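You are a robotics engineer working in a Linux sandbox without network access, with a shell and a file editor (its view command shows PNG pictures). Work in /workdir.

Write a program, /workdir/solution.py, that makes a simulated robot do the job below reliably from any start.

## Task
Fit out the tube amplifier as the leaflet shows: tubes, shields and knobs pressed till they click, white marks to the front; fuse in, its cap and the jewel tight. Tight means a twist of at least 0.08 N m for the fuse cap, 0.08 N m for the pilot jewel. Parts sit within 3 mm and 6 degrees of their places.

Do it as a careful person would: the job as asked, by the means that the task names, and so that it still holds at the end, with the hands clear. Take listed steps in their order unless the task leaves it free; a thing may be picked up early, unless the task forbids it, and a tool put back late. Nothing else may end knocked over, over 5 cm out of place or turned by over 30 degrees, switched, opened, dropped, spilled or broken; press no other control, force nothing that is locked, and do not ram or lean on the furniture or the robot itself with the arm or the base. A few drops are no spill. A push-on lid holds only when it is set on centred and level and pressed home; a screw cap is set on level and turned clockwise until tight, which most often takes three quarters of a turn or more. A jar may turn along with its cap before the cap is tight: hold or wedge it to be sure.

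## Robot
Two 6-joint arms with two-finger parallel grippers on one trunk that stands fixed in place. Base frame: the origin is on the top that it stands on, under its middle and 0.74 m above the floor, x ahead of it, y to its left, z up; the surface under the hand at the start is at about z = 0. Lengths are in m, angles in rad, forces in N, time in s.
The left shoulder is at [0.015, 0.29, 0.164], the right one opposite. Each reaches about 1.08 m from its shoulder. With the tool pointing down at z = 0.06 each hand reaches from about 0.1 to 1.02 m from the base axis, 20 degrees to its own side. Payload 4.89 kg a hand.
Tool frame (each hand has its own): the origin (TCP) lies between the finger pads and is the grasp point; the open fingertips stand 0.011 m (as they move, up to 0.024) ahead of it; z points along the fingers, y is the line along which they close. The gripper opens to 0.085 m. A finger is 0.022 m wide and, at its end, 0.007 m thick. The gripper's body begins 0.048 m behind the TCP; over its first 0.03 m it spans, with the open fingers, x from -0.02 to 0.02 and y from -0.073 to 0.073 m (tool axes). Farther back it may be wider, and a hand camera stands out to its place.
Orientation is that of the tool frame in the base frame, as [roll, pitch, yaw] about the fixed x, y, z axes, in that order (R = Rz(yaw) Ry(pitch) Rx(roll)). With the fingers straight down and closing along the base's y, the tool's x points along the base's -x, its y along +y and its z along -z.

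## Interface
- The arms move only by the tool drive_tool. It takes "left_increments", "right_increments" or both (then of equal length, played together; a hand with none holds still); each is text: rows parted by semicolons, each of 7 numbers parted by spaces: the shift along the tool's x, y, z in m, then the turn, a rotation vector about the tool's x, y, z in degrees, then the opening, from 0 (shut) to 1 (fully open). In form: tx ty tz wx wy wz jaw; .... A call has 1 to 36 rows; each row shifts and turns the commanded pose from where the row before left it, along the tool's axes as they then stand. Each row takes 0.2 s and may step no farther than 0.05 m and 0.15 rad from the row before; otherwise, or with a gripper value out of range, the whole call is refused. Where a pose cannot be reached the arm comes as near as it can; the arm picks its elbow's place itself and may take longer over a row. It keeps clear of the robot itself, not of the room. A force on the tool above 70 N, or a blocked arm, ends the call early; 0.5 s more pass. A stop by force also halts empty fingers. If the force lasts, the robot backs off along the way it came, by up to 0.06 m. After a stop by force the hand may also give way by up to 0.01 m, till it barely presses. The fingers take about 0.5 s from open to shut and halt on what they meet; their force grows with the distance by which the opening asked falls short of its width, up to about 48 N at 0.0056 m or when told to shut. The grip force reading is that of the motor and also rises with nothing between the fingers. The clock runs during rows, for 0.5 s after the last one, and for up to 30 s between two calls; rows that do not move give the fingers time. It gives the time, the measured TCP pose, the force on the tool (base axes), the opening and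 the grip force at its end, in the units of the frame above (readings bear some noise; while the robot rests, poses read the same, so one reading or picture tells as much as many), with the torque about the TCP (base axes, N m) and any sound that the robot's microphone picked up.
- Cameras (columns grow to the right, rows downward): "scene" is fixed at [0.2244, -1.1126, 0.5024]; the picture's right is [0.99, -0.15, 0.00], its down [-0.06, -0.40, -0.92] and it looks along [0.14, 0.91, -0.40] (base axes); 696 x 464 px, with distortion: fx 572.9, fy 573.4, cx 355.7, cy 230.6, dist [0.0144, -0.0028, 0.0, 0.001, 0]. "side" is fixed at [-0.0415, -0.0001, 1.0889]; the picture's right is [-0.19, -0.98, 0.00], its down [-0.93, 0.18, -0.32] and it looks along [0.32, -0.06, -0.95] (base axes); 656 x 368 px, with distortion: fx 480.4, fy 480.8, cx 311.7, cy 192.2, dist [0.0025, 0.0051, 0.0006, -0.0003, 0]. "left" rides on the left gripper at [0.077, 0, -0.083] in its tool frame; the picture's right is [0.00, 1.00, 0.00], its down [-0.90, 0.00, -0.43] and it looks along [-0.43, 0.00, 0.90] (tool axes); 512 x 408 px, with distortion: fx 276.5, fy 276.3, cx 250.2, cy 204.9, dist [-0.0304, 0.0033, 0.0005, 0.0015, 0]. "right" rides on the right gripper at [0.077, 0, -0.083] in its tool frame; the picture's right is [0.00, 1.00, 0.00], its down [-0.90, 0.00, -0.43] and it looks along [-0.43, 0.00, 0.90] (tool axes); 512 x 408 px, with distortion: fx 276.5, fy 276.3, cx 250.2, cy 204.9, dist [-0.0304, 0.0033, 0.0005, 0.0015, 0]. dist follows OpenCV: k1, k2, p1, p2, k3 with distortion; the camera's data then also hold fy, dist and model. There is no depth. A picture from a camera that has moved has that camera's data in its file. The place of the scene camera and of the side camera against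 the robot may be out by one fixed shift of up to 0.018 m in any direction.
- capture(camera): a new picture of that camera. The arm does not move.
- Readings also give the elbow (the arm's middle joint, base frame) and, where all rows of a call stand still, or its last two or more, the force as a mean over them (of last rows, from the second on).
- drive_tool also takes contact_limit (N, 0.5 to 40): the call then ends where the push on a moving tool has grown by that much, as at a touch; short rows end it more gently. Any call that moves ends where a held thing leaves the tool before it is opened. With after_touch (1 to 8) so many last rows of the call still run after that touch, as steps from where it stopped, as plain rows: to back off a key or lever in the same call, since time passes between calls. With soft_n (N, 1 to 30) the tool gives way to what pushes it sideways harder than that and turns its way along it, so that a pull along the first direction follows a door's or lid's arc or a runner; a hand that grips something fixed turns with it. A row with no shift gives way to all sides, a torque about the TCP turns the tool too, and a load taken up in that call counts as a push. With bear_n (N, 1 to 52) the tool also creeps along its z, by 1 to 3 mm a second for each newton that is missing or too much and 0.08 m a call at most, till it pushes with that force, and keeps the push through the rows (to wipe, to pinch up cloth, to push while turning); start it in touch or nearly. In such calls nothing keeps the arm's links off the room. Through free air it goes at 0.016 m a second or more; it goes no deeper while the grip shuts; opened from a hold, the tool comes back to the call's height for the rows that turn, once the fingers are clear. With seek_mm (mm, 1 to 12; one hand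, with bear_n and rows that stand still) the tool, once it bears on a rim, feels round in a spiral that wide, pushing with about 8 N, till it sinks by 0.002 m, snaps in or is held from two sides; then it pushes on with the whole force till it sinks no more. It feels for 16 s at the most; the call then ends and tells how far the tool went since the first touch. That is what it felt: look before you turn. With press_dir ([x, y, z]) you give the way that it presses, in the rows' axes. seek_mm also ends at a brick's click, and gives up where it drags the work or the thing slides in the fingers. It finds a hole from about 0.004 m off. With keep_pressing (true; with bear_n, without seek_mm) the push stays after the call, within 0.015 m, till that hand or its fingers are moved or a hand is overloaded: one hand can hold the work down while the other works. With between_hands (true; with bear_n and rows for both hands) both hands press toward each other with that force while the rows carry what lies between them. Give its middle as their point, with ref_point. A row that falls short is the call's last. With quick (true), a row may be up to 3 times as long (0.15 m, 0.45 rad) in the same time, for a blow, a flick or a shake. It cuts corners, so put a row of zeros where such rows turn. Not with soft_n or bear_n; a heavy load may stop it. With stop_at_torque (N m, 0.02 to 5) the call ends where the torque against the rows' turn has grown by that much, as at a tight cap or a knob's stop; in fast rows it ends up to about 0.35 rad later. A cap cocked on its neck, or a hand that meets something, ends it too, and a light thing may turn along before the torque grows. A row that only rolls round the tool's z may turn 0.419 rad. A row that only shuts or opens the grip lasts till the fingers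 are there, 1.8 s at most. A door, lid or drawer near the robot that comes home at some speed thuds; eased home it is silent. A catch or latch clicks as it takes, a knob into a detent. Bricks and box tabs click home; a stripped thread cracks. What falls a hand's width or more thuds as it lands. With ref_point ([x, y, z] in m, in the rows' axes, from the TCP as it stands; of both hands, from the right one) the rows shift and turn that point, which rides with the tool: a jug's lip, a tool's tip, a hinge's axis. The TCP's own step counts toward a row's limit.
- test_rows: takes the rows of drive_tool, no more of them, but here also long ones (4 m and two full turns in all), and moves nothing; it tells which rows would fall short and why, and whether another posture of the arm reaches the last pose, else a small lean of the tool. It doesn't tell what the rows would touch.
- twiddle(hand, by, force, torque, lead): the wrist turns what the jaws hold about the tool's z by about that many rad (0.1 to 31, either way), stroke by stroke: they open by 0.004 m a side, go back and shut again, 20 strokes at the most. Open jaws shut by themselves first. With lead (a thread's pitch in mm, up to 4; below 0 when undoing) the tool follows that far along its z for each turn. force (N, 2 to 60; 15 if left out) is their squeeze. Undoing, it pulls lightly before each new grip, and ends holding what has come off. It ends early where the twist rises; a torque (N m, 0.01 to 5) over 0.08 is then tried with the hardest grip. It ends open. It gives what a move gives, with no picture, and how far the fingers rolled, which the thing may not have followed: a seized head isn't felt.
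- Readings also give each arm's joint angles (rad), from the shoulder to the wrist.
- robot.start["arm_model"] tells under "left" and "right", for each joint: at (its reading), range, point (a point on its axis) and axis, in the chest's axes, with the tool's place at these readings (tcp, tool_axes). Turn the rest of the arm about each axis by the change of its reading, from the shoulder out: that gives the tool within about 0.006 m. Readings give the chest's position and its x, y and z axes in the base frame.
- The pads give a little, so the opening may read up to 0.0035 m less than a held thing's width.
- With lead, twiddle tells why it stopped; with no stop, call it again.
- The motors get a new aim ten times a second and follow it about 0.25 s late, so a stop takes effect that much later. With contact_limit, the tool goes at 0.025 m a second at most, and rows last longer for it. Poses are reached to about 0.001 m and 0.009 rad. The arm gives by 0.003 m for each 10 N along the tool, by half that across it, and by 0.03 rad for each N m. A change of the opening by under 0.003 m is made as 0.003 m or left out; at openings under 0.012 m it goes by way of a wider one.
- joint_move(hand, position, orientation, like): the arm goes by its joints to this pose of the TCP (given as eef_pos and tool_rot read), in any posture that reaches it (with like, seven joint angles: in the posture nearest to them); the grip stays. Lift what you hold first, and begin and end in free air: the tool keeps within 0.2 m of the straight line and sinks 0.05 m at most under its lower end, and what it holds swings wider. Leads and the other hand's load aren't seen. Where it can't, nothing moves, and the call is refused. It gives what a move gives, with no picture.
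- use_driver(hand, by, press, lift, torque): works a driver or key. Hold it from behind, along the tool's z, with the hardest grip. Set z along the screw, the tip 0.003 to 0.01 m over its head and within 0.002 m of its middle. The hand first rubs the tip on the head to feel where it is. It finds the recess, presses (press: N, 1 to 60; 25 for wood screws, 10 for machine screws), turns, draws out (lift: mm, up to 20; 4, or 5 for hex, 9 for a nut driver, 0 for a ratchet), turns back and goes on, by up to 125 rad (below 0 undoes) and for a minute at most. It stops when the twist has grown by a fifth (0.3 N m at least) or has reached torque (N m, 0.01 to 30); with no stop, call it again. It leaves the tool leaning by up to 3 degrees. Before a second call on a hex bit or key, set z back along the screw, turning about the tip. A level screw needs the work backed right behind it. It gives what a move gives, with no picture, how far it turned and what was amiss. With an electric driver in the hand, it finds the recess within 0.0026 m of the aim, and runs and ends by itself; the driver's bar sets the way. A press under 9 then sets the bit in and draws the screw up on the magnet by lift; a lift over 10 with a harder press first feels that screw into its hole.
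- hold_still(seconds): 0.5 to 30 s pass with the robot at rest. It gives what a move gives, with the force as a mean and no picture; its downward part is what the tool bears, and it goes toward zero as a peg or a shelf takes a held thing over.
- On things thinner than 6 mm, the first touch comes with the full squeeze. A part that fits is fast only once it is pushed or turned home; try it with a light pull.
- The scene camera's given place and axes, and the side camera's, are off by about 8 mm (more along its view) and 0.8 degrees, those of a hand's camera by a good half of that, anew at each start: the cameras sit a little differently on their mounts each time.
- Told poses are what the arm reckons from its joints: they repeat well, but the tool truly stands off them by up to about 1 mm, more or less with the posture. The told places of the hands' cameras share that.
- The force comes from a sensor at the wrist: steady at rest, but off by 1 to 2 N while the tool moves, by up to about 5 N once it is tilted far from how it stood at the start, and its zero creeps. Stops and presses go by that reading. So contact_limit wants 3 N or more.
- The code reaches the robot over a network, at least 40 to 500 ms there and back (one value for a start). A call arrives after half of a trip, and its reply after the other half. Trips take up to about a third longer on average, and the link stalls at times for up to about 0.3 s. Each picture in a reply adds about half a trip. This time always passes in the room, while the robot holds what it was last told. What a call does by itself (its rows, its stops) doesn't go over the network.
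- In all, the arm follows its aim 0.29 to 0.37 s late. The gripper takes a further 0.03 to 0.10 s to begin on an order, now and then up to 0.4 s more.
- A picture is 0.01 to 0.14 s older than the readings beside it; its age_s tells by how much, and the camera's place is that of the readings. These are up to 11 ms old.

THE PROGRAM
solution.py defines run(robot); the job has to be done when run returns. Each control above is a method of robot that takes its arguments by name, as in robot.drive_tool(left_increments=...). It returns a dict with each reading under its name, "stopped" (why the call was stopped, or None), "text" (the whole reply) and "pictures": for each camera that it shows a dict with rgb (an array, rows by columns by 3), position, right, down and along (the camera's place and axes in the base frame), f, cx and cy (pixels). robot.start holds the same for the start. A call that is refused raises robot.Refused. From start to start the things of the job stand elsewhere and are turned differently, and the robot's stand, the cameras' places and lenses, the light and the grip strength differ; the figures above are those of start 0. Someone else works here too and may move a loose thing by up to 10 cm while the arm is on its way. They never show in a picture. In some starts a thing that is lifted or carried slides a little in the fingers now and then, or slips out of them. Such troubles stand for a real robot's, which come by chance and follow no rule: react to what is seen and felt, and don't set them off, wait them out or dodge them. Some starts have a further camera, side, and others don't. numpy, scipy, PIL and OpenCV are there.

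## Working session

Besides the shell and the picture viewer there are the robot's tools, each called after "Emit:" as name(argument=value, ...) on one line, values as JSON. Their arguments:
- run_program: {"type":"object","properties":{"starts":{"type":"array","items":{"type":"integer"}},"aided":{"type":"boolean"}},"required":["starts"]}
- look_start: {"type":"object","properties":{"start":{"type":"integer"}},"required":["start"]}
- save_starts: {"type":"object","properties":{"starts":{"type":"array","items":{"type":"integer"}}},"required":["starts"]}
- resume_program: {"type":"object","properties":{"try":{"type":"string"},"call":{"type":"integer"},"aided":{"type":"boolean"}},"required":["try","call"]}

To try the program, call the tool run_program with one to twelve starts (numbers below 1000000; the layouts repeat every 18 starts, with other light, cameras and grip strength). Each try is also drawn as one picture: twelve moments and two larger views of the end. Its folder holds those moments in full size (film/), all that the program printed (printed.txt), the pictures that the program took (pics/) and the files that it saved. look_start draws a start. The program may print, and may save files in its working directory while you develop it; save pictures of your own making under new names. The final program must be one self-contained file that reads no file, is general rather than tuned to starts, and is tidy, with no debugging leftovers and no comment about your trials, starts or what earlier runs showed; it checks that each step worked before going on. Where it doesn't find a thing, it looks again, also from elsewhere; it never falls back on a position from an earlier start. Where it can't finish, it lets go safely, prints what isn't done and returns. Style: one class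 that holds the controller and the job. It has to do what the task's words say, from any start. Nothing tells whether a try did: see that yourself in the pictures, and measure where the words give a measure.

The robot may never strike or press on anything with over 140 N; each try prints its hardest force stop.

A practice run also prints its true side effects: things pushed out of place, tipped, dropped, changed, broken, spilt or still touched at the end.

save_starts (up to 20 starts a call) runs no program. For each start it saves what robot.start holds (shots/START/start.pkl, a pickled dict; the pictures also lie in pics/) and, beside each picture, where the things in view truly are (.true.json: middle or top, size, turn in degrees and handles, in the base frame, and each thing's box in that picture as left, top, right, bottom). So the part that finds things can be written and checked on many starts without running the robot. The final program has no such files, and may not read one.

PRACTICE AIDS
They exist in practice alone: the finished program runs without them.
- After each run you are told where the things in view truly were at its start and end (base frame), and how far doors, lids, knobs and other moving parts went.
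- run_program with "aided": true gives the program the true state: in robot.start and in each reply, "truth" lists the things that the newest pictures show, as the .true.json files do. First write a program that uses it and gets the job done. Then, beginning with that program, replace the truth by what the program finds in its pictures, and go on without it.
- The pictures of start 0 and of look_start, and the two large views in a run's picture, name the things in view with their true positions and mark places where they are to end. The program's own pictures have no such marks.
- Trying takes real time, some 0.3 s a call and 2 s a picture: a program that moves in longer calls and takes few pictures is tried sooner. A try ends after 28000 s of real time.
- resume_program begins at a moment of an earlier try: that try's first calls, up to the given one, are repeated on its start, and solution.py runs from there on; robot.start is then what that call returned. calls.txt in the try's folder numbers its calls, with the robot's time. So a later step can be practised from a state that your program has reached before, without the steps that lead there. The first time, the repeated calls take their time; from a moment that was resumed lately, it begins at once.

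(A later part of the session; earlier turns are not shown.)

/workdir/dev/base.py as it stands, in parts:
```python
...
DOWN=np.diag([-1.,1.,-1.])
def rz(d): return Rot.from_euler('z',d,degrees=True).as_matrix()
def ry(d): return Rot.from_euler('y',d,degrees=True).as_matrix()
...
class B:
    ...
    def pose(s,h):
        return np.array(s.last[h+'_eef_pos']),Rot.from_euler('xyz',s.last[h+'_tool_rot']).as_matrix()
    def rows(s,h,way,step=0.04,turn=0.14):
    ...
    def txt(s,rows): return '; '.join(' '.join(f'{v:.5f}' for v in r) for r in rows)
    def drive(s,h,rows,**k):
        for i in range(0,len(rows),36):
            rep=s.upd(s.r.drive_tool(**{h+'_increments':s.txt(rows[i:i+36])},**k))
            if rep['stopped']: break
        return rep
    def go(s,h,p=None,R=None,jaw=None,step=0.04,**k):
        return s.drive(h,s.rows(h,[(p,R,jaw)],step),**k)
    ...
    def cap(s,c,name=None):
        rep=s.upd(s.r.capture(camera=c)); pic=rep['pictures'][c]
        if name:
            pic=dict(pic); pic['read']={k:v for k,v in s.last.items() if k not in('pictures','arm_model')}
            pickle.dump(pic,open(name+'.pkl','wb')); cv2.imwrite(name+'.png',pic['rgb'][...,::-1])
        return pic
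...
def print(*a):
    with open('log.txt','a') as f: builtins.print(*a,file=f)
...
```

Emit:
run_program(starts=[1,2,3,4,5,8,10,11,25,26], aided=true)

```text
start 1: the program ran to its end; ended at 215 s after 107 calls; force stops 0; side effects: none; picture: runs/016_start1/film.png
truly, at the start (base frame, m): glass fuse middle [0.195, 0.235, 0.028], turned -90.0 degrees; rectifier tube middle [0.26, 0.305, 0.052], turned -40.0 degrees; power tube middle [0.39, 0.305, 0.06], turned -150.0 degrees; power tube middle [0.325, 0.305, 0.06], turned -65.0 degrees; preamp tube middle [0.39, 0.235, 0.04], turned -90.0 degrees; tube shield middle [0.422, -0.24, 0.027], turned -42.0 degrees; preamp tube middle [0.325, 0.235, 0.04], turned -90.0 degrees; tube shield middle [0.359, -0.225, 0.04], turned -90.0 degrees; preamp tube middle [0.26, 0.235, 0.04], turned -90.0 degrees; tube shield middle [0.293, -0.225, 0.04], turned -90.0 degrees; fuse cap middle [0.453, -0.371, 0.01], turned 4.0 degrees; pilot jewel middle [0.374, -0.346, 0.023], turned -43.0 degrees; amplifier knob middle [0.224, -0.243, 0.022], turned -95.0 degrees; amplifier knob middle [0.325, -0.291, 0.022], turned -146.0 degrees; amplifier knob middle [0.249, -0.3, 0.022], turned -20.0 degrees; amplifier knob middle [0.188, -0.3, 0.022], turned -110.0 degrees
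truly, at the end (base frame, m): rectifier tube middle [0.26, 0.306, 0.052], turned -40.0 degrees; power tube middle [0.39, 0.305, 0.06], turned -150.0 degrees; power tube middle [0.325, 0.304, 0.06], turned -65.0 degrees; preamp tube middle [0.391, 0.235, 0.04], turned -91.0 degrees; tube shield middle [0.429, -0.233, 0.027], turned 47.0 degrees; preamp tube middle [0.325, 0.235, 0.04], turned -90.0 degrees; tube shield middle [0.359, -0.226, 0.04], turned -90.0 degrees; preamp tube middle [0.26, 0.235, 0.04], turned -90.0 degrees; tube shield middle [0.293, -0.225, 0.04], turned -90.0 degrees; fuse cap middle [0.453, -0.371, 0.01], turned 4.0 degrees; pilot jewel middle [0.374, -0.346, 0.023], turned -43.0 degrees; amplifier knob middle [0.224, -0.243, 0.022], turned -95.0 degrees; amplifier knob middle [0.324, -0.291, 0.022], turned -146.0 degrees; amplifier knob middle [0.249, -0.3, 0.022], turned -20.0 degrees; amplifier knob middle [0.188, -0.3, 0.022], turned -110.0 degrees; orange patch plug middle [0.278, -0.439, 0.007], turned 11.0 degrees

start 2: the program ran to its end; ended at 205 s after 120 calls; force stops 0; side effects: none; picture: runs/016_start2/film.png
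truly, at the start (base frame, m): rectifier tube middle [0.26, 0.255, 0.052], turned -40.0 degrees; power tube middle [0.39, 0.255, 0.06], turned -150.0 degrees; power tube middle [0.325, 0.255, 0.06], turned -65.0 degrees; preamp tube middle [0.39, 0.185, 0.04], turned -90.0 degrees; tube shield middle [0.424, -0.292, 0.027], turned 104.0 degrees; preamp tube middle [0.325, 0.185, 0.04], turned -90.0 degrees; tube shield middle [0.359, -0.275, 0.04], turned -90.0 degrees; preamp tube middle [0.26, 0.185, 0.04], turned -90.0 degrees; tube shield middle [0.293, -0.275, 0.04], turned -90.0 degrees; fuse cap middle [0.41, -0.38, 0.025], turned -124.0 degrees; pilot jewel middle [0.457, -0.344, 0.023], turned -69.0 degrees; amplifier knob middle [0.225, -0.275, 0.022], turned -55.0 degrees; amplifier knob middle [0.324, -0.368, 0.022], turned -68.0 degrees; amplifier knob middle [0.249, -0.35, 0.022], turned -20.0 degrees; amplifier knob middle [0.188, -0.35, 0.022], turned -110.0 degrees; amplifier leaflet middle [0.585, -0.44, 0.133], turned -90.0 degrees
truly, at the end (base frame, m): rectifier tube middle [0.26, 0.255, 0.052], turned -40.0 degrees; power tube middle [0.39, 0.255, 0.06], turned -150.0 degrees; power tube middle [0.325, 0.255, 0.06], turned -63.0 degrees; preamp tube middle [0.39, 0.186, 0.04], turned -90.0 degrees; tube shield middle [0.434, -0.288, 0.027], turned 15.0 degrees; preamp tube middle [0.325, 0.185, 0.04], turned -90.0 degrees; tube shield middle [0.359, -0.276, 0.04], turned -90.0 degrees; preamp tube middle [0.259, 0.186, 0.04], turned -89.0 degrees; tube shield middle [0.293, -0.276, 0.04], turned -91.0 degrees; fuse cap middle [0.411, -0.38, 0.025], turned -124.0 degrees; pilot jewel middle [0.456, -0.345, 0.023], turned -71.0 degrees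; amplifier knob middle [0.225, -0.275, 0.022], turned -55.0 degrees; amplifier knob middle [0.324, -0.369, 0.022], turned -69.0 degrees; amplifier knob middle [0.249, -0.35, 0.022], turned -20.0 degrees; amplifier knob middle [0.188, -0.35, 0.022], turned -110.0 degrees; orange patch plug middle [0.278, -0.489, 0.007], turned 11.0 degrees

start 3: the program ran to its end; ended at 201 s after 107 calls; force stops 0; side effects: none; picture: runs/016_start3/film.png
truly, at the start (base frame, m): rectifier tube middle [0.26, 0.305, 0.052], turned -40.0 degrees; power tube middle [0.39, 0.305, 0.06], turned -150.0 degrees; power tube middle [0.325, 0.305, 0.06], turned -65.0 degrees; preamp tube middle [0.39, 0.235, 0.04], turned -90.0 degrees; tube shield middle [0.425, -0.225, 0.04], turned -90.0 degrees; preamp tube middle [0.325, 0.235, 0.04], turned -90.0 degrees; tube shield middle [0.359, -0.225, 0.04], turned -90.0 degrees; preamp tube middle [0.26, 0.235, 0.04], turned -90.0 degrees; tube shield middle [0.293, -0.225, 0.04], turned -90.0 degrees; fuse cap middle [0.348, -0.372, 0.01], turned 176.0 degrees; pilot jewel middle [0.444, -0.295, 0.023], turned 40.0 degrees; amplifier knob middle [0.218, -0.241, 0.022], turned 81.0 degrees; amplifier knob middle [0.304, -0.318, 0.022], turned -37.0 degrees; amplifier knob middle [0.249, -0.3, 0.022], turned -20.0 degrees; amplifier knob middle [0.188, -0.3, 0.022], turned -110.0 degrees; amplifier leaflet middle [0.59, -0.365, 0.133], turned -90.0 degrees
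truly, at the end (base frame, m): rectifier tube middle [0.26, 0.305, 0.052], turned -40.0 degrees; power tube middle [0.39, 0.305, 0.06], turned -150.0 degrees; power tube middle [0.325, 0.305, 0.06], turned -65.0 degrees; preamp tube middle [0.391, 0.234, 0.04], turned -90.0 degrees; tube shield middle [0.425, -0.225, 0.04], turned -90.0 degrees; preamp tube middle [0.325, 0.235, 0.04], turned -90.0 degrees; tube shield middle [0.359, -0.225, 0.04], turned -90.0 degrees; preamp tube middle [0.26, 0.235, 0.04], turned -90.0 degrees; tube shield middle [0.293, -0.224, 0.04], turned -90.0 degrees; fuse cap middle [0.348, -0.372, 0.01], turned 176.0 degrees; pilot jewel middle [0.443, -0.296, 0.023], turned 39.0 degrees; amplifier knob middle [0.218, -0.241, 0.022], turned 81.0 degrees; amplifier knob middle [0.303, -0.318, 0.022], turned -37.0 degrees; amplifier knob middle [0.249, -0.3, 0.022], turned -20.0 degrees; amplifier knob middle [0.188, -0.3, 0.022], turned -110.0 degrees; orange patch plug middle [0.278, -0.439, 0.007], turned 11.0 degrees

start 4: the program ran to its end; ended at 190 s after 120 calls; force stops 0; side effects: none; picture: runs/016_start4/film.png
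truly, at the start (base frame, m): rectifier tube middle [0.31, 0.255, 0.052], turned -40.0 degrees; power tube middle [0.44, 0.255, 0.06], turned -150.0 degrees; power tube middle [0.375, 0.255, 0.06], turned -65.0 degrees; preamp tube middle [0.44, 0.185, 0.04], turned -90.0 degrees; tube shield middle [0.475, -0.275, 0.04], turned -90.0 degrees; preamp tube middle [0.375, 0.185, 0.04], turned -90.0 degrees; tube shield middle [0.409, -0.275, 0.04], turned -90.0 degrees; preamp tube middle [0.31, 0.185, 0.04], turned -90.0 degrees; tube shield middle [0.343, -0.275, 0.04], turned -90.0 degrees; fuse cap middle [0.504, -0.389, 0.025], turned -123.0 degrees; pilot jewel middle [0.38, -0.394, 0.023], turned -1.0 degrees; amplifier knob middle [0.275, -0.275, 0.022], turned -55.0 degrees; amplifier knob middle [0.36, -0.35, 0.022], turned -140.0 degrees; amplifier knob middle [0.299, -0.35, 0.022], turned -20.0 degrees; amplifier knob middle [0.238, -0.35, 0.022], turned -110.0 degrees; amplifier leaflet middle [0.635, -0.44, 0.133], turned -90.0 degrees
truly, at the end (base frame, m): rectifier tube middle [0.31, 0.256, 0.052], turned -41.0 degrees; power tube middle [0.44, 0.255, 0.06], turned -150.0 degrees; power tube middle [0.376, 0.255, 0.06], turned -65.0 degrees; preamp tube middle [0.441, 0.185, 0.04], turned -89.0 degrees; tube shield middle [0.475, -0.275, 0.04], turned -90.0 degrees; preamp tube middle [0.375, 0.185, 0.04], turned -90.0 degrees; tube shield middle [0.409, -0.275, 0.04], turned -90.0 degrees; preamp tube middle [0.31, 0.185, 0.04], turned -106.0 degrees; tube shield middle [0.343, -0.275, 0.04], turned -90.0 degrees; fuse cap middle [0.505, -0.389, 0.025], turned -122.0 degrees; pilot jewel middle [0.381, -0.394, 0.023], turned -1.0 degrees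; amplifier knob middle [0.275, -0.275, 0.022], turned -55.0 degrees; amplifier knob middle [0.361, -0.35, 0.022], turned -141.0 degrees; amplifier knob middle [0.299, -0.35, 0.022], turned -20.0 degrees; amplifier knob middle [0.238, -0.35, 0.022], turned -110.0 degrees; orange patch plug middle [0.328, -0.489, 0.007], turned 11.0 degrees

start 5: the program ran to its end; ended at 199 s after 120 calls; force stops 0; side effects: none; picture: runs/016_start5/film.png
truly, at the start (base frame, m): rectifier tube middle [0.26, 0.305, 0.052], turned -40.0 degrees; power tube middle [0.39, 0.305, 0.06], turned -150.0 degrees; power tube middle [0.325, 0.305, 0.06], turned -65.0 degrees; preamp tube middle [0.39, 0.235, 0.04], turned -90.0 degrees; tube shield middle [0.425, -0.225, 0.04], turned -90.0 degrees; preamp tube middle [0.325, 0.235, 0.04], turned -90.0 degrees; tube shield middle [0.359, -0.225, 0.04], turned -90.0 degrees; preamp tube middle [0.26, 0.235, 0.04], turned -90.0 degrees; tube shield middle [0.293, -0.225, 0.04], turned -90.0 degrees; fuse cap middle [0.443, -0.348, 0.025], turned 88.0 degrees; pilot jewel middle [0.369, -0.282, 0.023], turned -64.0 degrees; amplifier knob middle [0.212, -0.211, 0.022], turned -52.0 degrees; amplifier knob middle [0.31, -0.3, 0.022], turned -140.0 degrees; amplifier knob middle [0.249, -0.3, 0.022], turned -20.0 degrees; amplifier knob middle [0.188, -0.3, 0.022], turned -110.0 degrees; amplifier leaflet middle [0.585, -0.39, 0.133], turned -90.0 degrees
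truly, at the end (base frame, m): rectifier tube middle [0.259, 0.305, 0.052], turned -40.0 degrees; power tube middle [0.39, 0.305, 0.06], turned -150.0 degrees; power tube middle [0.325, 0.305, 0.06], turned -65.0 degrees; preamp tube middle [0.39, 0.235, 0.04], turned -90.0 degrees; tube shield middle [0.425, -0.225, 0.04], turned -90.0 degrees; preamp tube middle [0.325, 0.235, 0.04], turned -90.0 degrees; tube shield middle [0.36, -0.225, 0.04], turned -90.0 degrees; preamp tube middle [0.259, 0.235, 0.04], turned -102.0 degrees; tube shield middle [0.292, -0.225, 0.04], turned -80.0 degrees; fuse cap middle [0.444, -0.348, 0.025], turned 74.0 degrees; pilot jewel middle [0.368, -0.283, 0.023], turned -66.0 degrees; amplifier knob middle [0.212, -0.211, 0.022], turned -52.0 degrees; amplifier knob middle [0.31, -0.3, 0.022], turned -141.0 degrees; amplifier knob middle [0.249, -0.3, 0.022], turned -20.0 degrees; amplifier knob middle [0.188, -0.3, 0.022], turned -110.0 degrees; orange patch plug middle [0.278, -0.439, 0.007], turned 11.0 degrees

start 8: the program ran to its end; ended at 178 s after 107 calls; force stops 0; side effects: none; picture: runs/016_start8/film.png
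truly, at the start (base frame, m): rectifier tube middle [0.31, 0.255, 0.052], turned -40.0 degrees; power tube middle [0.44, 0.255, 0.06], turned -150.0 degrees; power tube middle [0.375, 0.255, 0.06], turned -65.0 degrees; preamp tube middle [0.44, 0.185, 0.04], turned -90.0 degrees; tube shield middle [0.475, -0.275, 0.04], turned -90.0 degrees; preamp tube middle [0.375, 0.185, 0.04], turned -90.0 degrees; tube shield middle [0.409, -0.275, 0.04], turned -90.0 degrees; preamp tube middle [0.31, 0.185, 0.04], turned -90.0 degrees; tube shield middle [0.343, -0.275, 0.04], turned -90.0 degrees; fuse cap middle [0.363, -0.395, 0.025], turned 18.0 degrees; pilot jewel middle [0.403, -0.459, 0.01], turned 3.0 degrees; amplifier knob middle [0.267, -0.256, 0.022], turned 29.0 degrees; amplifier knob middle [0.36, -0.35, 0.022], turned -140.0 degrees; amplifier knob middle [0.299, -0.35, 0.022], turned -20.0 degrees; amplifier knob middle [0.236, -0.362, 0.022], turned -38.0 degrees; amplifier leaflet middle [0.644, -0.458, 0.133], turned -90.0 degrees
truly, at the end (base frame, m): rectifier tube middle [0.309, 0.256, 0.052], turned -40.0 degrees; power tube middle [0.44, 0.255, 0.06], turned -150.0 degrees; power tube middle [0.376, 0.255, 0.06], turned -65.0 degrees; preamp tube middle [0.441, 0.185, 0.04], turned -91.0 degrees; tube shield middle [0.475, -0.275, 0.04], turned -90.0 degrees; preamp tube middle [0.375, 0.185, 0.04], turned -90.0 degrees; tube shield middle [0.41, -0.276, 0.04], turned -90.0 degrees; preamp tube middle [0.309, 0.185, 0.04], turned -91.0 degrees; tube shield middle [0.343, -0.275, 0.04], turned -90.0 degrees; fuse cap middle [0.364, -0.395, 0.025], turned 17.0 degrees; pilot jewel middle [0.403, -0.459, 0.01], turned 3.0 degrees; amplifier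 knob middle [0.267, -0.256, 0.022], turned 29.0 degrees; amplifier knob middle [0.361, -0.35, 0.022], turned -141.0 degrees; amplifier knob middle [0.299, -0.35, 0.022], turned -20.0 degrees; amplifier knob middle [0.236, -0.362, 0.022], turned -38.0 degrees; orange patch plug middle [0.328, -0.489, 0.007], turned 11.0 degrees

start 10: the program ran to its end; ended at 208 s after 101 calls; force stops 0; side effects: none; picture: runs/016_start10/film.png
truly, at the start (base frame, m): rectifier tube middle [0.26, 0.355, 0.052], turned -40.0 degrees; power tube middle [0.39, 0.355, 0.06], turned -150.0 degrees; power tube middle [0.325, 0.355, 0.06], turned -65.0 degrees; preamp tube middle [0.39, 0.285, 0.04], turned -90.0 degrees; tube shield middle [0.425, -0.175, 0.04], turned -90.0 degrees; preamp tube middle [0.325, 0.285, 0.04], turned -90.0 degrees; tube shield middle [0.359, -0.175, 0.04], turned -90.0 degrees; preamp tube middle [0.26, 0.285, 0.04], turned -90.0 degrees; tube shield middle [0.293, -0.175, 0.04], turned -90.0 degrees; fuse cap middle [0.422, -0.325, 0.01], turned -4.0 degrees; pilot jewel middle [0.414, -0.228, 0.023], turned -72.0 degrees; amplifier knob middle [0.21, -0.166, 0.022], turned 95.0 degrees; amplifier knob middle [0.326, -0.241, 0.022], turned 68.0 degrees; amplifier knob middle [0.249, -0.25, 0.022], turned -20.0 degrees; amplifier knob middle [0.188, -0.25, 0.022], turned -110.0 degrees; amplifier leaflet middle [0.585, -0.34, 0.133], turned -90.0 degrees
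truly, at the end (base frame, m): rectifier tube middle [0.26, 0.355, 0.052], turned -40.0 degrees; power tube middle [0.39, 0.355, 0.06], turned -150.0 degrees; power tube middle [0.325, 0.354, 0.06], turned -65.0 degrees; preamp tube middle [0.39, 0.285, 0.04], turned -90.0 degrees; tube shield middle [0.426, -0.174, 0.04], turned -90.0 degrees; preamp tube middle [0.325, 0.285, 0.04], turned -90.0 degrees; tube shield middle [0.36, -0.174, 0.04], turned -90.0 degrees; preamp tube middle [0.259, 0.286, 0.04], turned -90.0 degrees; tube shield middle [0.293, -0.175, 0.04], turned -90.0 degrees; fuse cap middle [0.422, -0.325, 0.01], turned -4.0 degrees; pilot jewel middle [0.411, -0.229, 0.023], turned -72.0 degrees; amplifier knob middle [0.21, -0.166, 0.022], turned 95.0 degrees; amplifier knob middle [0.325, -0.241, 0.022], turned 69.0 degrees; amplifier knob middle [0.249, -0.25, 0.022], turned -20.0 degrees; amplifier knob middle [0.188, -0.25, 0.022], turned -110.0 degrees; orange patch plug middle [0.278, -0.389, 0.007], turned 11.0 degrees

start 11: the program ran to its end; ended at 164 s after 107 calls; force stops 0; side effects: none; picture: runs/016_start11/film.png
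truly, at the start (base frame, m): rectifier tube middle [0.26, 0.305, 0.052], turned -40.0 degrees; power tube middle [0.39, 0.305, 0.06], turned -150.0 degrees; power tube middle [0.325, 0.305, 0.06], turned -65.0 degrees; preamp tube middle [0.39, 0.235, 0.04], turned -90.0 degrees; tube shield middle [0.425, -0.225, 0.04], turned -90.0 degrees; preamp tube middle [0.325, 0.235, 0.04], turned -90.0 degrees; tube shield middle [0.359, -0.225, 0.04], turned -90.0 degrees; preamp tube middle [0.26, 0.235, 0.04], turned -90.0 degrees; tube shield middle [0.293, -0.225, 0.04], turned -90.0 degrees; fuse cap middle [0.453, -0.338, 0.025], turned 100.0 degrees; pilot jewel middle [0.398, -0.415, 0.01], turned -5.0 degrees; amplifier knob middle [0.24, -0.22, 0.022], turned 13.0 degrees; amplifier knob middle [0.31, -0.3, 0.022], turned -140.0 degrees; amplifier knob middle [0.249, -0.3, 0.022], turned -20.0 degrees; amplifier knob middle [0.188, -0.3, 0.022], turned -110.0 degrees; amplifier leaflet middle [0.585, -0.39, 0.133], turned -90.0 degrees
truly, at the end (base frame, m): rectifier tube middle [0.26, 0.305, 0.052], turned -44.0 degrees; power tube middle [0.39, 0.305, 0.06], turned -150.0 degrees; power tube middle [0.325, 0.304, 0.06], turned -64.0 degrees; preamp tube middle [0.39, 0.235, 0.04], turned -83.0 degrees; tube shield middle [0.425, -0.225, 0.04], turned -90.0 degrees; preamp tube middle [0.325, 0.235, 0.04], turned -90.0 degrees; tube shield middle [0.359, -0.226, 0.04], turned -90.0 degrees; preamp tube middle [0.26, 0.234, 0.04], turned -74.0 degrees; tube shield middle [0.292, -0.225, 0.04], turned -90.0 degrees; fuse cap middle [0.453, -0.338, 0.025], turned 101.0 degrees; pilot jewel middle [0.398, -0.415, 0.01], turned -5.0 degrees; amplifier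 knob middle [0.24, -0.22, 0.022], turned 13.0 degrees; amplifier knob middle [0.31, -0.3, 0.022], turned -141.0 degrees; amplifier knob middle [0.249, -0.3, 0.022], turned -20.0 degrees; amplifier knob middle [0.188, -0.3, 0.022], turned -110.0 degrees; orange patch plug middle [0.278, -0.439, 0.007], turned 11.0 degrees

start 25: the program ran to its end; ended at 193 s after 120 calls; force stops 0; side effects: none; picture: runs/016_start25/film.png
truly, at the start (base frame, m): rectifier tube middle [0.26, 0.305, 0.052], turned -40.0 degrees; power tube middle [0.39, 0.305, 0.06], turned -150.0 degrees; power tube middle [0.325, 0.305, 0.06], turned -65.0 degrees; preamp tube middle [0.39, 0.235, 0.04], turned -90.0 degrees; tube shield middle [0.425, -0.225, 0.04], turned -90.0 degrees; preamp tube middle [0.325, 0.235, 0.04], turned -90.0 degrees; tube shield middle [0.359, -0.225, 0.04], turned -90.0 degrees; preamp tube middle [0.26, 0.235, 0.04], turned -90.0 degrees; tube shield middle [0.293, -0.225, 0.04], turned -90.0 degrees; fuse cap middle [0.367, -0.3, 0.025], turned -90.0 degrees; pilot jewel middle [0.329, -0.348, 0.023], turned -111.0 degrees; amplifier knob middle [0.225, -0.225, 0.022], turned -55.0 degrees; amplifier knob middle [0.31, -0.3, 0.022], turned -140.0 degrees; amplifier knob middle [0.249, -0.3, 0.022], turned -20.0 degrees; amplifier knob middle [0.188, -0.3, 0.022], turned -110.0 degrees; amplifier leaflet middle [0.592, -0.426, 0.133], turned -89.0 degrees
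truly, at the end (base frame, m): rectifier tube middle [0.259, 0.305, 0.052], turned -40.0 degrees; power tube middle [0.39, 0.305, 0.06], turned -150.0 degrees; power tube middle [0.326, 0.306, 0.06], turned -65.0 degrees; preamp tube middle [0.39, 0.235, 0.04], turned -91.0 degrees; tube shield middle [0.425, -0.225, 0.04], turned -90.0 degrees; preamp tube middle [0.325, 0.235, 0.04], turned -90.0 degrees; tube shield middle [0.36, -0.225, 0.04], turned -90.0 degrees; preamp tube middle [0.259, 0.235, 0.04], turned -90.0 degrees; tube shield middle [0.293, -0.226, 0.04], turned -90.0 degrees; fuse cap middle [0.367, -0.3, 0.025], turned -90.0 degrees; pilot jewel middle [0.33, -0.348, 0.023], turned -109.0 degrees; amplifier knob middle [0.225, -0.225, 0.022], turned -55.0 degrees; amplifier knob middle [0.309, -0.3, 0.022], turned -144.0 degrees; amplifier knob middle [0.249, -0.3, 0.022], turned -20.0 degrees; amplifier knob middle [0.188, -0.3, 0.022], turned -110.0 degrees; orange patch plug middle [0.278, -0.439, 0.007], turned 11.0 degrees

start 26: the program ran to its end; ended at 199 s after 107 calls; force stops 0; side effects: none; picture: runs/016_start26/film.png
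truly, at the start (base frame, m): glass fuse middle [0.245, 0.185, 0.028], turned -90.0 degrees; rectifier tube middle [0.31, 0.255, 0.052], turned -40.0 degrees; power tube middle [0.44, 0.255, 0.06], turned -150.0 degrees; power tube middle [0.375, 0.255, 0.06], turned -65.0 degrees; preamp tube middle [0.44, 0.185, 0.04], turned -90.0 degrees; tube shield middle [0.475, -0.275, 0.04], turned -90.0 degrees; preamp tube middle [0.375, 0.185, 0.04], turned -90.0 degrees; tube shield middle [0.409, -0.275, 0.04], turned -90.0 degrees; preamp tube middle [0.31, 0.185, 0.04], turned -90.0 degrees; tube shield middle [0.343, -0.275, 0.04], turned -90.0 degrees; fuse cap middle [0.363, -0.395, 0.025], turned 18.0 degrees; pilot jewel middle [0.403, -0.459, 0.01], turned 3.0 degrees; amplifier knob middle [0.267, -0.256, 0.022], turned 29.0 degrees; amplifier knob middle [0.36, -0.35, 0.022], turned -140.0 degrees; amplifier knob middle [0.299, -0.35, 0.022], turned -20.0 degrees; amplifier knob middle [0.236, -0.362, 0.022], turned -38.0 degrees
truly, at the end (base frame, m): rectifier tube middle [0.31, 0.256, 0.052], turned -40.0 degrees; power tube middle [0.44, 0.255, 0.06], turned -150.0 degrees; power tube middle [0.376, 0.255, 0.06], turned -65.0 degrees; preamp tube middle [0.44, 0.185, 0.04], turned -102.0 degrees; tube shield middle [0.475, -0.275, 0.04], turned -90.0 degrees; preamp tube middle [0.375, 0.185, 0.04], turned -90.0 degrees; tube shield middle [0.41, -0.276, 0.04], turned -90.0 degrees; preamp tube middle [0.309, 0.185, 0.04], turned -91.0 degrees; tube shield middle [0.343, -0.276, 0.04], turned -90.0 degrees; fuse cap middle [0.364, -0.396, 0.025], turned 17.0 degrees; pilot jewel middle [0.403, -0.459, 0.01], turned 3.0 degrees; amplifier knob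 middle [0.267, -0.256, 0.022], turned 29.0 degrees; amplifier knob middle [0.36, -0.351, 0.022], turned -140.0 degrees; amplifier knob middle [0.299, -0.35, 0.022], turned -20.0 degrees; amplifier knob middle [0.236, -0.362, 0.022], turned -38.0 degrees; orange patch plug middle [0.328, -0.489, 0.007], turned 11.0 degrees
```

```bash
cd /workdir; for r in $(ls -d runs/016*); do echo == $r; cat $r/log.txt | grep -v 'shift \[ *-\?[01]\.[0-9]* \+-\?[01]\.[0-9]* \+-\?[01]\.[0-9]* *\].*tilt [01] ' | cut -c1-250 ; done
```

```text
== runs/016_start1
o [0.26  0.305 0.   ] ['scene', 'right', 'left', 'side']
  CHANGED out rectifier tube tube shield [0.422, -0.24, 0.027] -42.0 90 -> [0.429, -0.233, 0.027] 47.0 90
== runs/016_start10
o [0.26  0.355 0.   ] ['scene', 'right', 'left', 'side']
 MISSED rectifier tube t 15.5 [0.2601, 0.3548, 0.1153] [3.138, 0.0, 3.141] F [0.3, 0.2, 0.9] T [-0.04, 0.05, 0.01] open 0.0 39.9 []
pilot jewel out t 168.2 shift [-0.2 -0.4  0.1] yaw -72.0 tilt 3 0.0207 0.0207
pilot jewel back t 172.1 shift [0.  0.7 0.6] yaw -72.0 tilt 2 0.0207 0.0207
== runs/016_start11
o [0.26  0.305 0.   ] ['scene', 'right', 'left', 'side']
== runs/016_start2
o [0.26  0.255 0.   ] ['scene', 'right', 'left', 'side']
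  CHANGED hover power tube tube shield [0.424, -0.292, 0.027] 104.0 90 -> [0.434, -0.289, 0.027] 15.0 90
== runs/016_start25
o [0.26  0.305 0.   ] ['scene', 'right', 'left', 'side']
== runs/016_start26
o [0.31  0.255 0.   ] ['scene', 'right', 'left', 'side']
== runs/016_start3
o [0.26  0.305 0.   ] ['scene', 'right', 'left', 'side']
== runs/016_start4
o [0.31  0.255 0.   ] ['scene', 'right', 'left', 'side']
== runs/016_start5
o [0.26  0.305 0.   ] ['scene', 'right', 'left', 'side']
pilot jewel back t 171.4 shift [ 0.4 -2.   0. ] yaw -66.0 tilt 1 0.0216 0.0216
== runs/016_start8
o [0.31  0.255 0.   ] ['scene', 'right', 'left', 'side']
```

```bash
cd /workdir; head -12 runs/016_start10/calls.txt; head -5 runs/016_start10/log.txt | cut -c1-200; ls runs/016_start10 runs/016_start10/pics | head -40; cat runs/016_start10/printed.txt | head; tail -n 20 runs/016_start5/log.txt | cut -c1-150
```

```text
1 2.8 s drive_tool
2 7.0 s drive_tool
3 11.1 s drive_tool
4 11.7 s capture
5 13.7 s drive_tool
6 15.5 s drive_tool
7 17.5 s drive_tool
8 19.3 s drive_tool
9 19.9 s capture
10 22.3 s drive_tool
11 22.8 s capture
12 25.1 s drive_tool
o [0.26  0.355 0.   ] ['scene', 'right', 'left', 'side']
 MISSED rectifier tube t 15.5 [0.2601, 0.3548, 0.1153] [3.138, 0.0, 3.141] F [0.3, 0.2, 0.9] T [-0.04, 0.05, 0.01] open 0.0 39.9 []
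power tube out t 32.2 shift [ 0.2 -0.6  0.3] yaw -65.0 tilt 0 0.0296 0.0296
power tube back t 36.2 shift [-0.1 -0.1  0. ] yaw -65.0 tilt 0 0.0296 0.0296
preamp tube out t 57.4 shift [-0.4 -0.6 -0. ] yaw -90.0 tilt 0 0.0207 0.0207
runs/016_start10:
calls.txt
film
film.png
log.txt
pics
printed.txt
solution.py

runs/016_start10/pics:
000_left.json
000_left.png
000_right.json
000_right.png
000_scene.json
000_scene.png
000_side.json
000_side.png
005_left.json
005_left.png
012_left.json
012_left.png
014_left.json
014_left.png
021_left.json
021_left.png
023_left.json
023_left.png
031_left.json
031_left.png
038_left.json
038_left.png
040_left.json
040_left.png
048_left.json
048_left.png
055_left.json
055_left.png
057_left.json
057_left.png
o [0.26  0.305 0.   ] ['scene', 'right', 'left', 'side']
rectifier tube out t 18.3 shift [-0.6  0.3  0.4] yaw -40.0 tilt 0 0.0288 0.0288
rectifier tube back t 21.4 shift [0.1 0.6 0.7] yaw -40.0 tilt 0 0.0288 0.0288
power tube out t 37.9 shift [ 0.1 -1.3 -0.7] yaw -65.0 tilt 1 0.0297 0.0297
power tube back t 40.9 shift [ 0.4 -0.7 -0.3] yaw -65.0 tilt 0 0.0297 0.0297
preamp tube out t 58.3 shift [-0.1  0.1  1. ] yaw -102.0 tilt 1 0.0209 0.0205
preamp tube back t 60.9 shift [ 0.3 -0.4  1. ] yaw -102.0 tilt 0 0.0209 0.0205
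preamp tube out t 78.5 shift [0.6 0.6 0.2] yaw -90.0 tilt 0 0.0209 0.0209
preamp tube back t 81.4 shift [0.6 0.1 0.1] yaw -91.0 tilt 0 0.0209 0.0209
tube shield out t 105.4 shift [0.3 0.  0.1] yaw -81.0 tilt 0 0.0297 0.0293
tube shield back t 108.0 shift [-0.2 -0.3 -0.5] yaw -80.0 tilt 1 0.0297 0.0293
tube shield out t 124.9 shift [ 0.   0.4 -0.2] yaw -91.0 tilt 0 0.0297 0.0297
tube shield back t 127.6 shift [-0.3  0.2  0.2] yaw -90.0 tilt 1 0.0297 0.0297
fuse cap out t 146.2 shift [ 0.5  0.4 -0.5] yaw 87.0 tilt 0 0.0209 0.0209
fuse cap back t 149.7 shift [-0.4  0.4  0.5] yaw 75.0 tilt 0 0.0209 0.0205
pilot jewel out t 168.4 shift [ 0.2 -1.4  0.4] yaw -66.0 tilt 1 0.0216 0.0216
pilot jewel back t 171.4 shift [ 0.4 -2.   0. ] yaw -66.0 tilt 1 0.0216 0.0216
amplifier knob out t 188.7 shift [-0.   0.3 -0.3] yaw -141.0 tilt 0 0.02 0.02
amplifier knob back t 191.8 shift [ 0.2  0.5 -0.2] yaw -140.0 tilt 0 0.02 0.02
```

View /workdir/runs/016_start10/film.png

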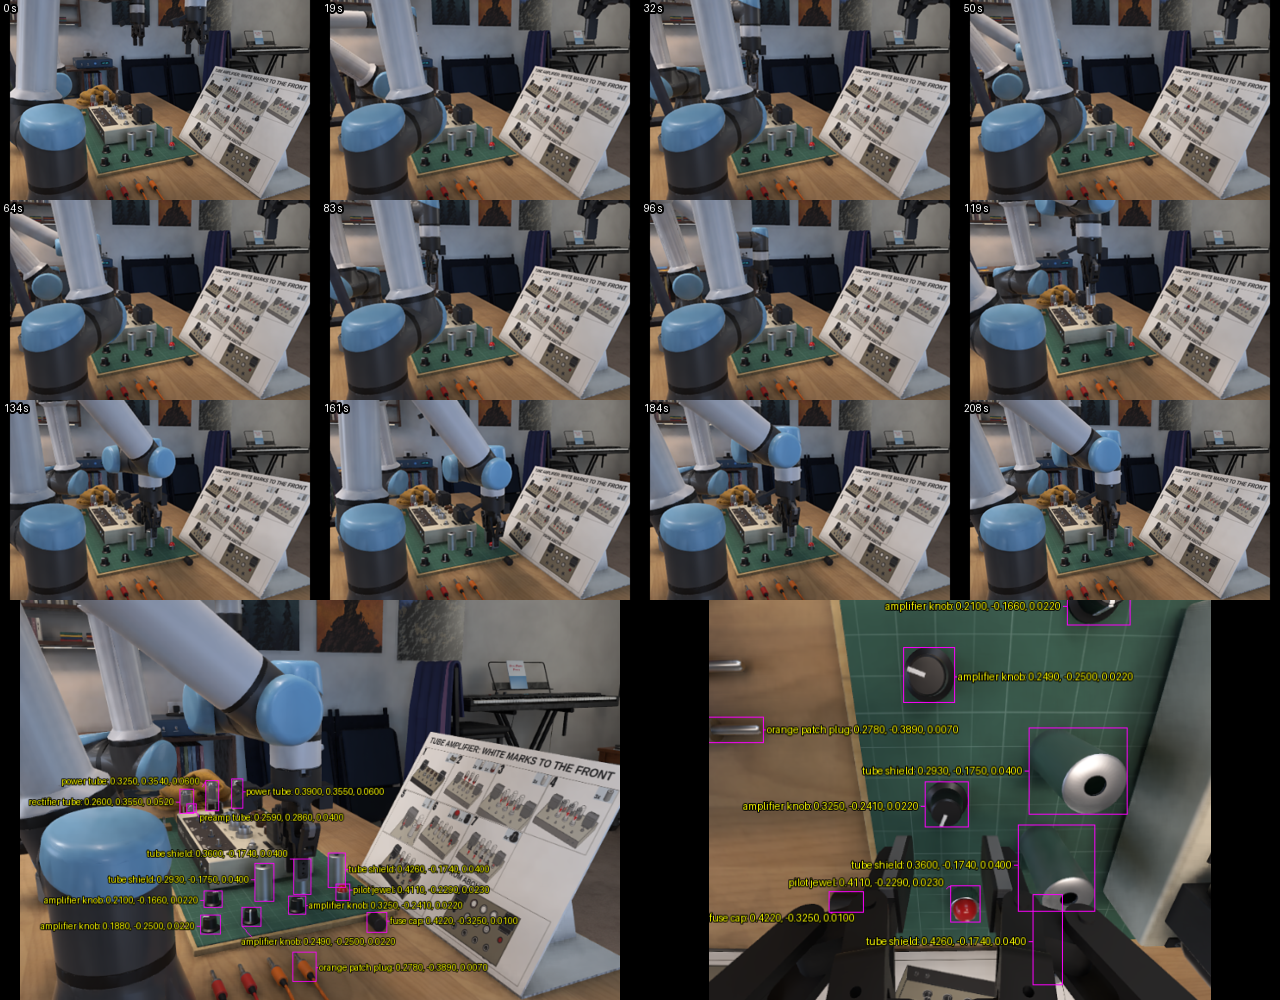

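```bash
cd /workdir
python3 - <<'EOF'
import pickle,numpy as np
for s in (0,10):
    d=pickle.load(open(f'shots/{s}/start.pkl','rb'))
    if s==0: print(d.keys()); print(d['text'][:3000])
    print(d['arm_model'], d['left_joint angles'], d['chest position'])
EOF
cat > dev/e11.py <<'EOF'
def run(robot):
    b=B(robot)
    for h,sg in(('left',1),('right',-1)):
        p,R=b.pose(h); b.drive(h,b.rows(h,[([p[0],p[1],0.38],DOWN,1),([0.45,sg*0.62,0.38],DOWN,1)]))
    h='left'; b.go(h,[0.35,0.3,0.22],DOWN)
    for q,R in (([0.26,0.355,0.08],DOWN),([0.26,0.355,0.08],rz(50)@DOWN),([0.26,0.355,0.08],rz(-130)@DOWN),([0.195,0.285,0.06],DOWN),([0.195,0.285,0.06],rz(-45)@ry(20)@DOWN)):
        p,Q=b.pose(h); w=Rot.from_matrix(Q.T@R).as_rotvec()
        r=robot.test_rows(left_increments=b.txt([[*(Q.T@(np.array(q)-p)),*np.degrees(w),1]])); print(q,{k:v for k,v in r.items() if k!='pictures'})
    r=b.go(h,[0.26,0.355,0.22],DOWN); r=b.go(h,[0.26,0.355,0.11],DOWN,jaw=0.6); print(r['text'])
    r=b.go(h,[0.26,0.355,0.08],DOWN); print(r['text']); b.cap('scene','a'); b.cap('side','b')
EOF
cat dev/base.py dev/e11.py > solution.py
```

```text
dict_keys(['stopped', 'text', 'time_s', 'left_eef_pos', 'left_tool_rot', 'left_contact_force', 'left_wrist_torque', 'left_opening', 'left_gripper_force', 'left_joint angles', 'left_elbow', 'right_eef_pos', 'right_tool_rot', 'right_contact_force', 'right_wrist_torque', 'right_opening', 'right_gripper_force', 'right_joint angles', 'right_elbow', 'chest position', 'chest axes', 'pictures', 'arm_model'])
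time_s: 0.0
left_eef_pos: [0.5508, 0.1072, 0.33]
left_tool_rot: [-3.142, 0.0, -3.141]
left_contact_force: [0.1, 0.0, 0.0]
left_wrist_torque: [0.0, 0.02, 0.0]
left_opening: 0.0851
left_gripper_force: 0.0
left_joint angles: [0.335, 0.176, 0.0, 1.422, 1.599, 1.571, 0.335]
left_elbow: [0.128, 0.389, 0.5821]
right_eef_pos: [0.4807, -0.3801, 0.2982]
right_tool_rot: [-3.138, 0.002, 3.142]
right_contact_force: [0.1, 0.1, -0.2]
right_wrist_torque: [-0.02, 0.02, 0.0]
right_opening: 0.0851
right_gripper_force: 0.1
right_joint angles: [-0.227, -0.213, 0.0, 1.883, 1.674, 1.573, -0.227]
right_elbow: [-0.0262, -0.3928, 0.5789]
chest position: [0.0, 0.0, 0.1639]
chest axes: [[1.0, -0.0002, 0.0], [0.0002, 1.0, 0.0], [0.0, 0.0, 1.0]]
{'left': {'at': [0.33475, 0.17575, 0.00017, 1.42227, 1.5989, 1.57045, 0.3351], 'range': [[-2.96706, 2.96706], [-1.65806, 1.95477], [0.0, 0.0], [0.03491, 2.86234], [-1.15192, 4.76475], [-2.96706, 2.96706], [-3.05433, 3.05433]], 'point': [[0.06, 0.42, 0.0], [0.0147, 0.2897, 0.0], [0.0147, 0.2897, 0.0], [0.1279, 0.389, 0.4185], [0.498, 0.2603, 0.4078], [0.4563, 0.1403, 0.4078], [0.5508, 0.1074, 0.3079]], 'axis': [[0.0, 0.0, -1.0], [0.3285, 0.9445, 0.0], [0.0, 0.0, 0.0], [0.3285, 0.9445, 0.0], [-0.3285, -0.9445, 0.0], [0.9445, -0.3285, 0.0009], [-0.0007, 0.0007, 1.0]], 'slides': [False, False, False, False, False, False, False], 'tcp': [0.5509, 0.1073, 0.1659], 'tool_axes': [[-1.0, -0.0003, -0.0007], [-0.0003, 1.0, -0.0007], [0.0007, -0.0007, -1.0]]}, 'right': {'at': [-0.22619, -0.21241, 0.0, 1.88391, 1.67395, 1.57324, -0.22689], 'range': [[-2.96706, 2.96706], [-1.65806, 1.95477], [0.0, 0.0], [0.03491, 2.86234], [-1.15192, 4.76475], [-2.96706, 2.96706], [-3.05433, 3.05433]], 'point': [[0.06, -0.42, 0.0], [0.0909, -0.2855, 0.0], [0.0909, -0.2855, 0.0], [-0.0257, -0.3931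, 0.4155], [0.3543, -0.4805, 0.376], [0.3828, -0.3568, 0.376], [0.4804, -0.3795, 0.2763]], 'axis': [[0.0, 0.0, 1.0], [0.2242, 0.9745, 0.0], [0.0, 0.0, 0.0], [0.2242, 0.9745, 0.0], [-0.2242, -0.9745, 0.0], [-0.9745, 0.2242, -0.0024], [0.0018, -0.0029, -1.0]], 'slides': [False, False, False, False, False, False, False], 'tcp': [0.4807, -0.3799, 0.1342], 'tool_axes': [[-1.0, -0.0008, -0.0018], [-0.0008, 1.0, -0.0029], [0.0018, -0.0029, -1.0]]}} [0.335, 0.176, 0.0, 1.422, 1.599, 1.571, 0.335] [0.0, 0.0, 0.1639]
{'left': {'at': [-0.21834, -0.148, 0.00017, 1.74236, 1.59453, 1.5708, -0.21834], 'range': [[-2.96706, 2.96706], [-1.65806, 1.95477], [0.0, 0.0], [0.03491, 2.86234], [-1.15192, 4.76475], [-2.96706, 2.96706], [-3.05433, 3.05433]], 'point': [[0.06, 0.42, 0.0], [0.0899, 0.2853, 0.0], [0.0899, 0.2853, 0.0], [0.0003, 0.3996, 0.4204], [0.3829, 0.4844, 0.4112], [0.4104, 0.3605, 0.4112], [0.5081, 0.3821, 0.3112]], 'axis': [[0.0, 0.0, -1.0], [-0.2165, 0.9763, 0.0], [0.0, 0.0, 0.0], [-0.2165, 0.9763, 0.0], [0.2165, -0.9763, 0.0], [0.9763, 0.2165, 0.0003], [-0.0003, -0.0001, 1.0]], 'slides': [False, False, False, False, False, False, False], 'tcp': [0.5081, 0.3821, 0.1692], 'tool_axes': [[-1.0, 0.0001, -0.0003], [0.0001, 1.0, 0.0001], [0.0003, 0.0001, -1.0]]}, 'right': {'at': [0.29671, 0.13509, 0.0, 1.49854, 1.6331, 1.57097, 0.29653], 'range': [[-2.96706, 2.96706], [-1.65806, 1.95477], [0.0, 0.0], [0.03491, 2.86234], [-1.15192, 4.76475], [-2.96706, 2.96706], [-3.05433, 3.05433]], 'point': [[0.06, -0.42, 0.0], [0.0196, -0.288, 0.0], [0.0196, -0.288, 0.0], [0.1127, -0.3966, 0.4212], [0.4868, -0.2822, 0.3966], [0.4497, -0.1607, 0.3966], [0.5453, -0.1315, 0.2965]], 'axis': [[0.0, 0.0, 1.0], [-0.2924, 0.9563, 0.0], [0.0, 0.0, 0.0], [-0.2924, 0.9563, 0.0], [0.2924, -0.9563, 0.0], [-0.9563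, -0.2924, 0.0006], [-0.0005, -0.0003, -1.0]], 'slides': [False, False, False, False, False, False, False], 'tcp': [0.5452, -0.1316, 0.1544], 'tool_axes': [[-1.0, -0.0002, 0.0005], [-0.0002, 1.0, -0.0003], [-0.0005, -0.0003, -1.0]]}} [-0.218, -0.148, 0.0, 1.742, 1.595, 1.571, -0.218] [0.0001, 0.0, 0.1639]
```

Emit:
run_program(starts=[10], aided=true)

```text
start 10: the program ran to its end; ended at 19 s after 13 calls; force stops 0; side effects: none; picture: runs/017_start10/film.png
truly, at the start (base frame, m): rectifier tube middle [0.26, 0.355, 0.052], turned -40.0 degrees; power tube middle [0.39, 0.355, 0.06], turned -150.0 degrees; power tube middle [0.325, 0.355, 0.06], turned -65.0 degrees; preamp tube middle [0.39, 0.285, 0.04], turned -90.0 degrees; tube shield middle [0.425, -0.175, 0.04], turned -90.0 degrees; preamp tube middle [0.325, 0.285, 0.04], turned -90.0 degrees; tube shield middle [0.359, -0.175, 0.04], turned -90.0 degrees; preamp tube middle [0.26, 0.285, 0.04], turned -90.0 degrees; tube shield middle [0.293, -0.175, 0.04], turned -90.0 degrees; fuse cap middle [0.422, -0.325, 0.01], turned -4.0 degrees; pilot jewel middle [0.414, -0.228, 0.023], turned -72.0 degrees; amplifier knob middle [0.21, -0.166, 0.022], turned 95.0 degrees; amplifier knob middle [0.326, -0.241, 0.022], turned 68.0 degrees; amplifier knob middle [0.249, -0.25, 0.022], turned -20.0 degrees; amplifier knob middle [0.188, -0.25, 0.022], turned -110.0 degrees; amplifier leaflet middle [0.585, -0.34, 0.133], turned -90.0 degrees
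truly, at the end (base frame, m): power tube middle [0.39, 0.355, 0.06], turned -150.0 degrees; power tube middle [0.325, 0.355, 0.06], turned -65.0 degrees; preamp tube middle [0.39, 0.285, 0.04], turned -90.0 degrees; tube shield middle [0.425, -0.175, 0.04], turned -90.0 degrees; preamp tube middle [0.325, 0.285, 0.04], turned -90.0 degrees; tube shield middle [0.359, -0.175, 0.04], turned -90.0 degrees; preamp tube middle [0.26, 0.285, 0.04], turned -90.0 degrees; tube shield middle [0.293, -0.175, 0.04], turned -90.0 degrees; fuse cap middle [0.422, -0.325, 0.01], turned -4.0 degrees; pilot jewel middle [0.414, -0.228, 0.023], turned -72.0 degrees; amplifier knob middle [0.21, -0.166, 0.022], turned 95.0 degrees; amplifier knob middle [0.326, -0.241, 0.022], turned 68.0 degrees; amplifier knob middle [0.249, -0.25, 0.022], turned -20.0 degrees; amplifier knob middle [0.188, -0.25, 0.022], turned -110.0 degrees; tour t-shirt middle [0.314, 0.536, 0.035], its own corners (two of the hem, then the upper outer ends) [[0.338, 0.476, 0.001], [0.291, 0.527, 0.001], [0.325, 0.642, 0.001], [0.353, 0.561, 0.001]], the middle of its top edge [0.336, 0.552, 0.077], 17% lying open; amplifier project board middle [0.315, 0.05, 0.015], turned -90.0 degrees
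```

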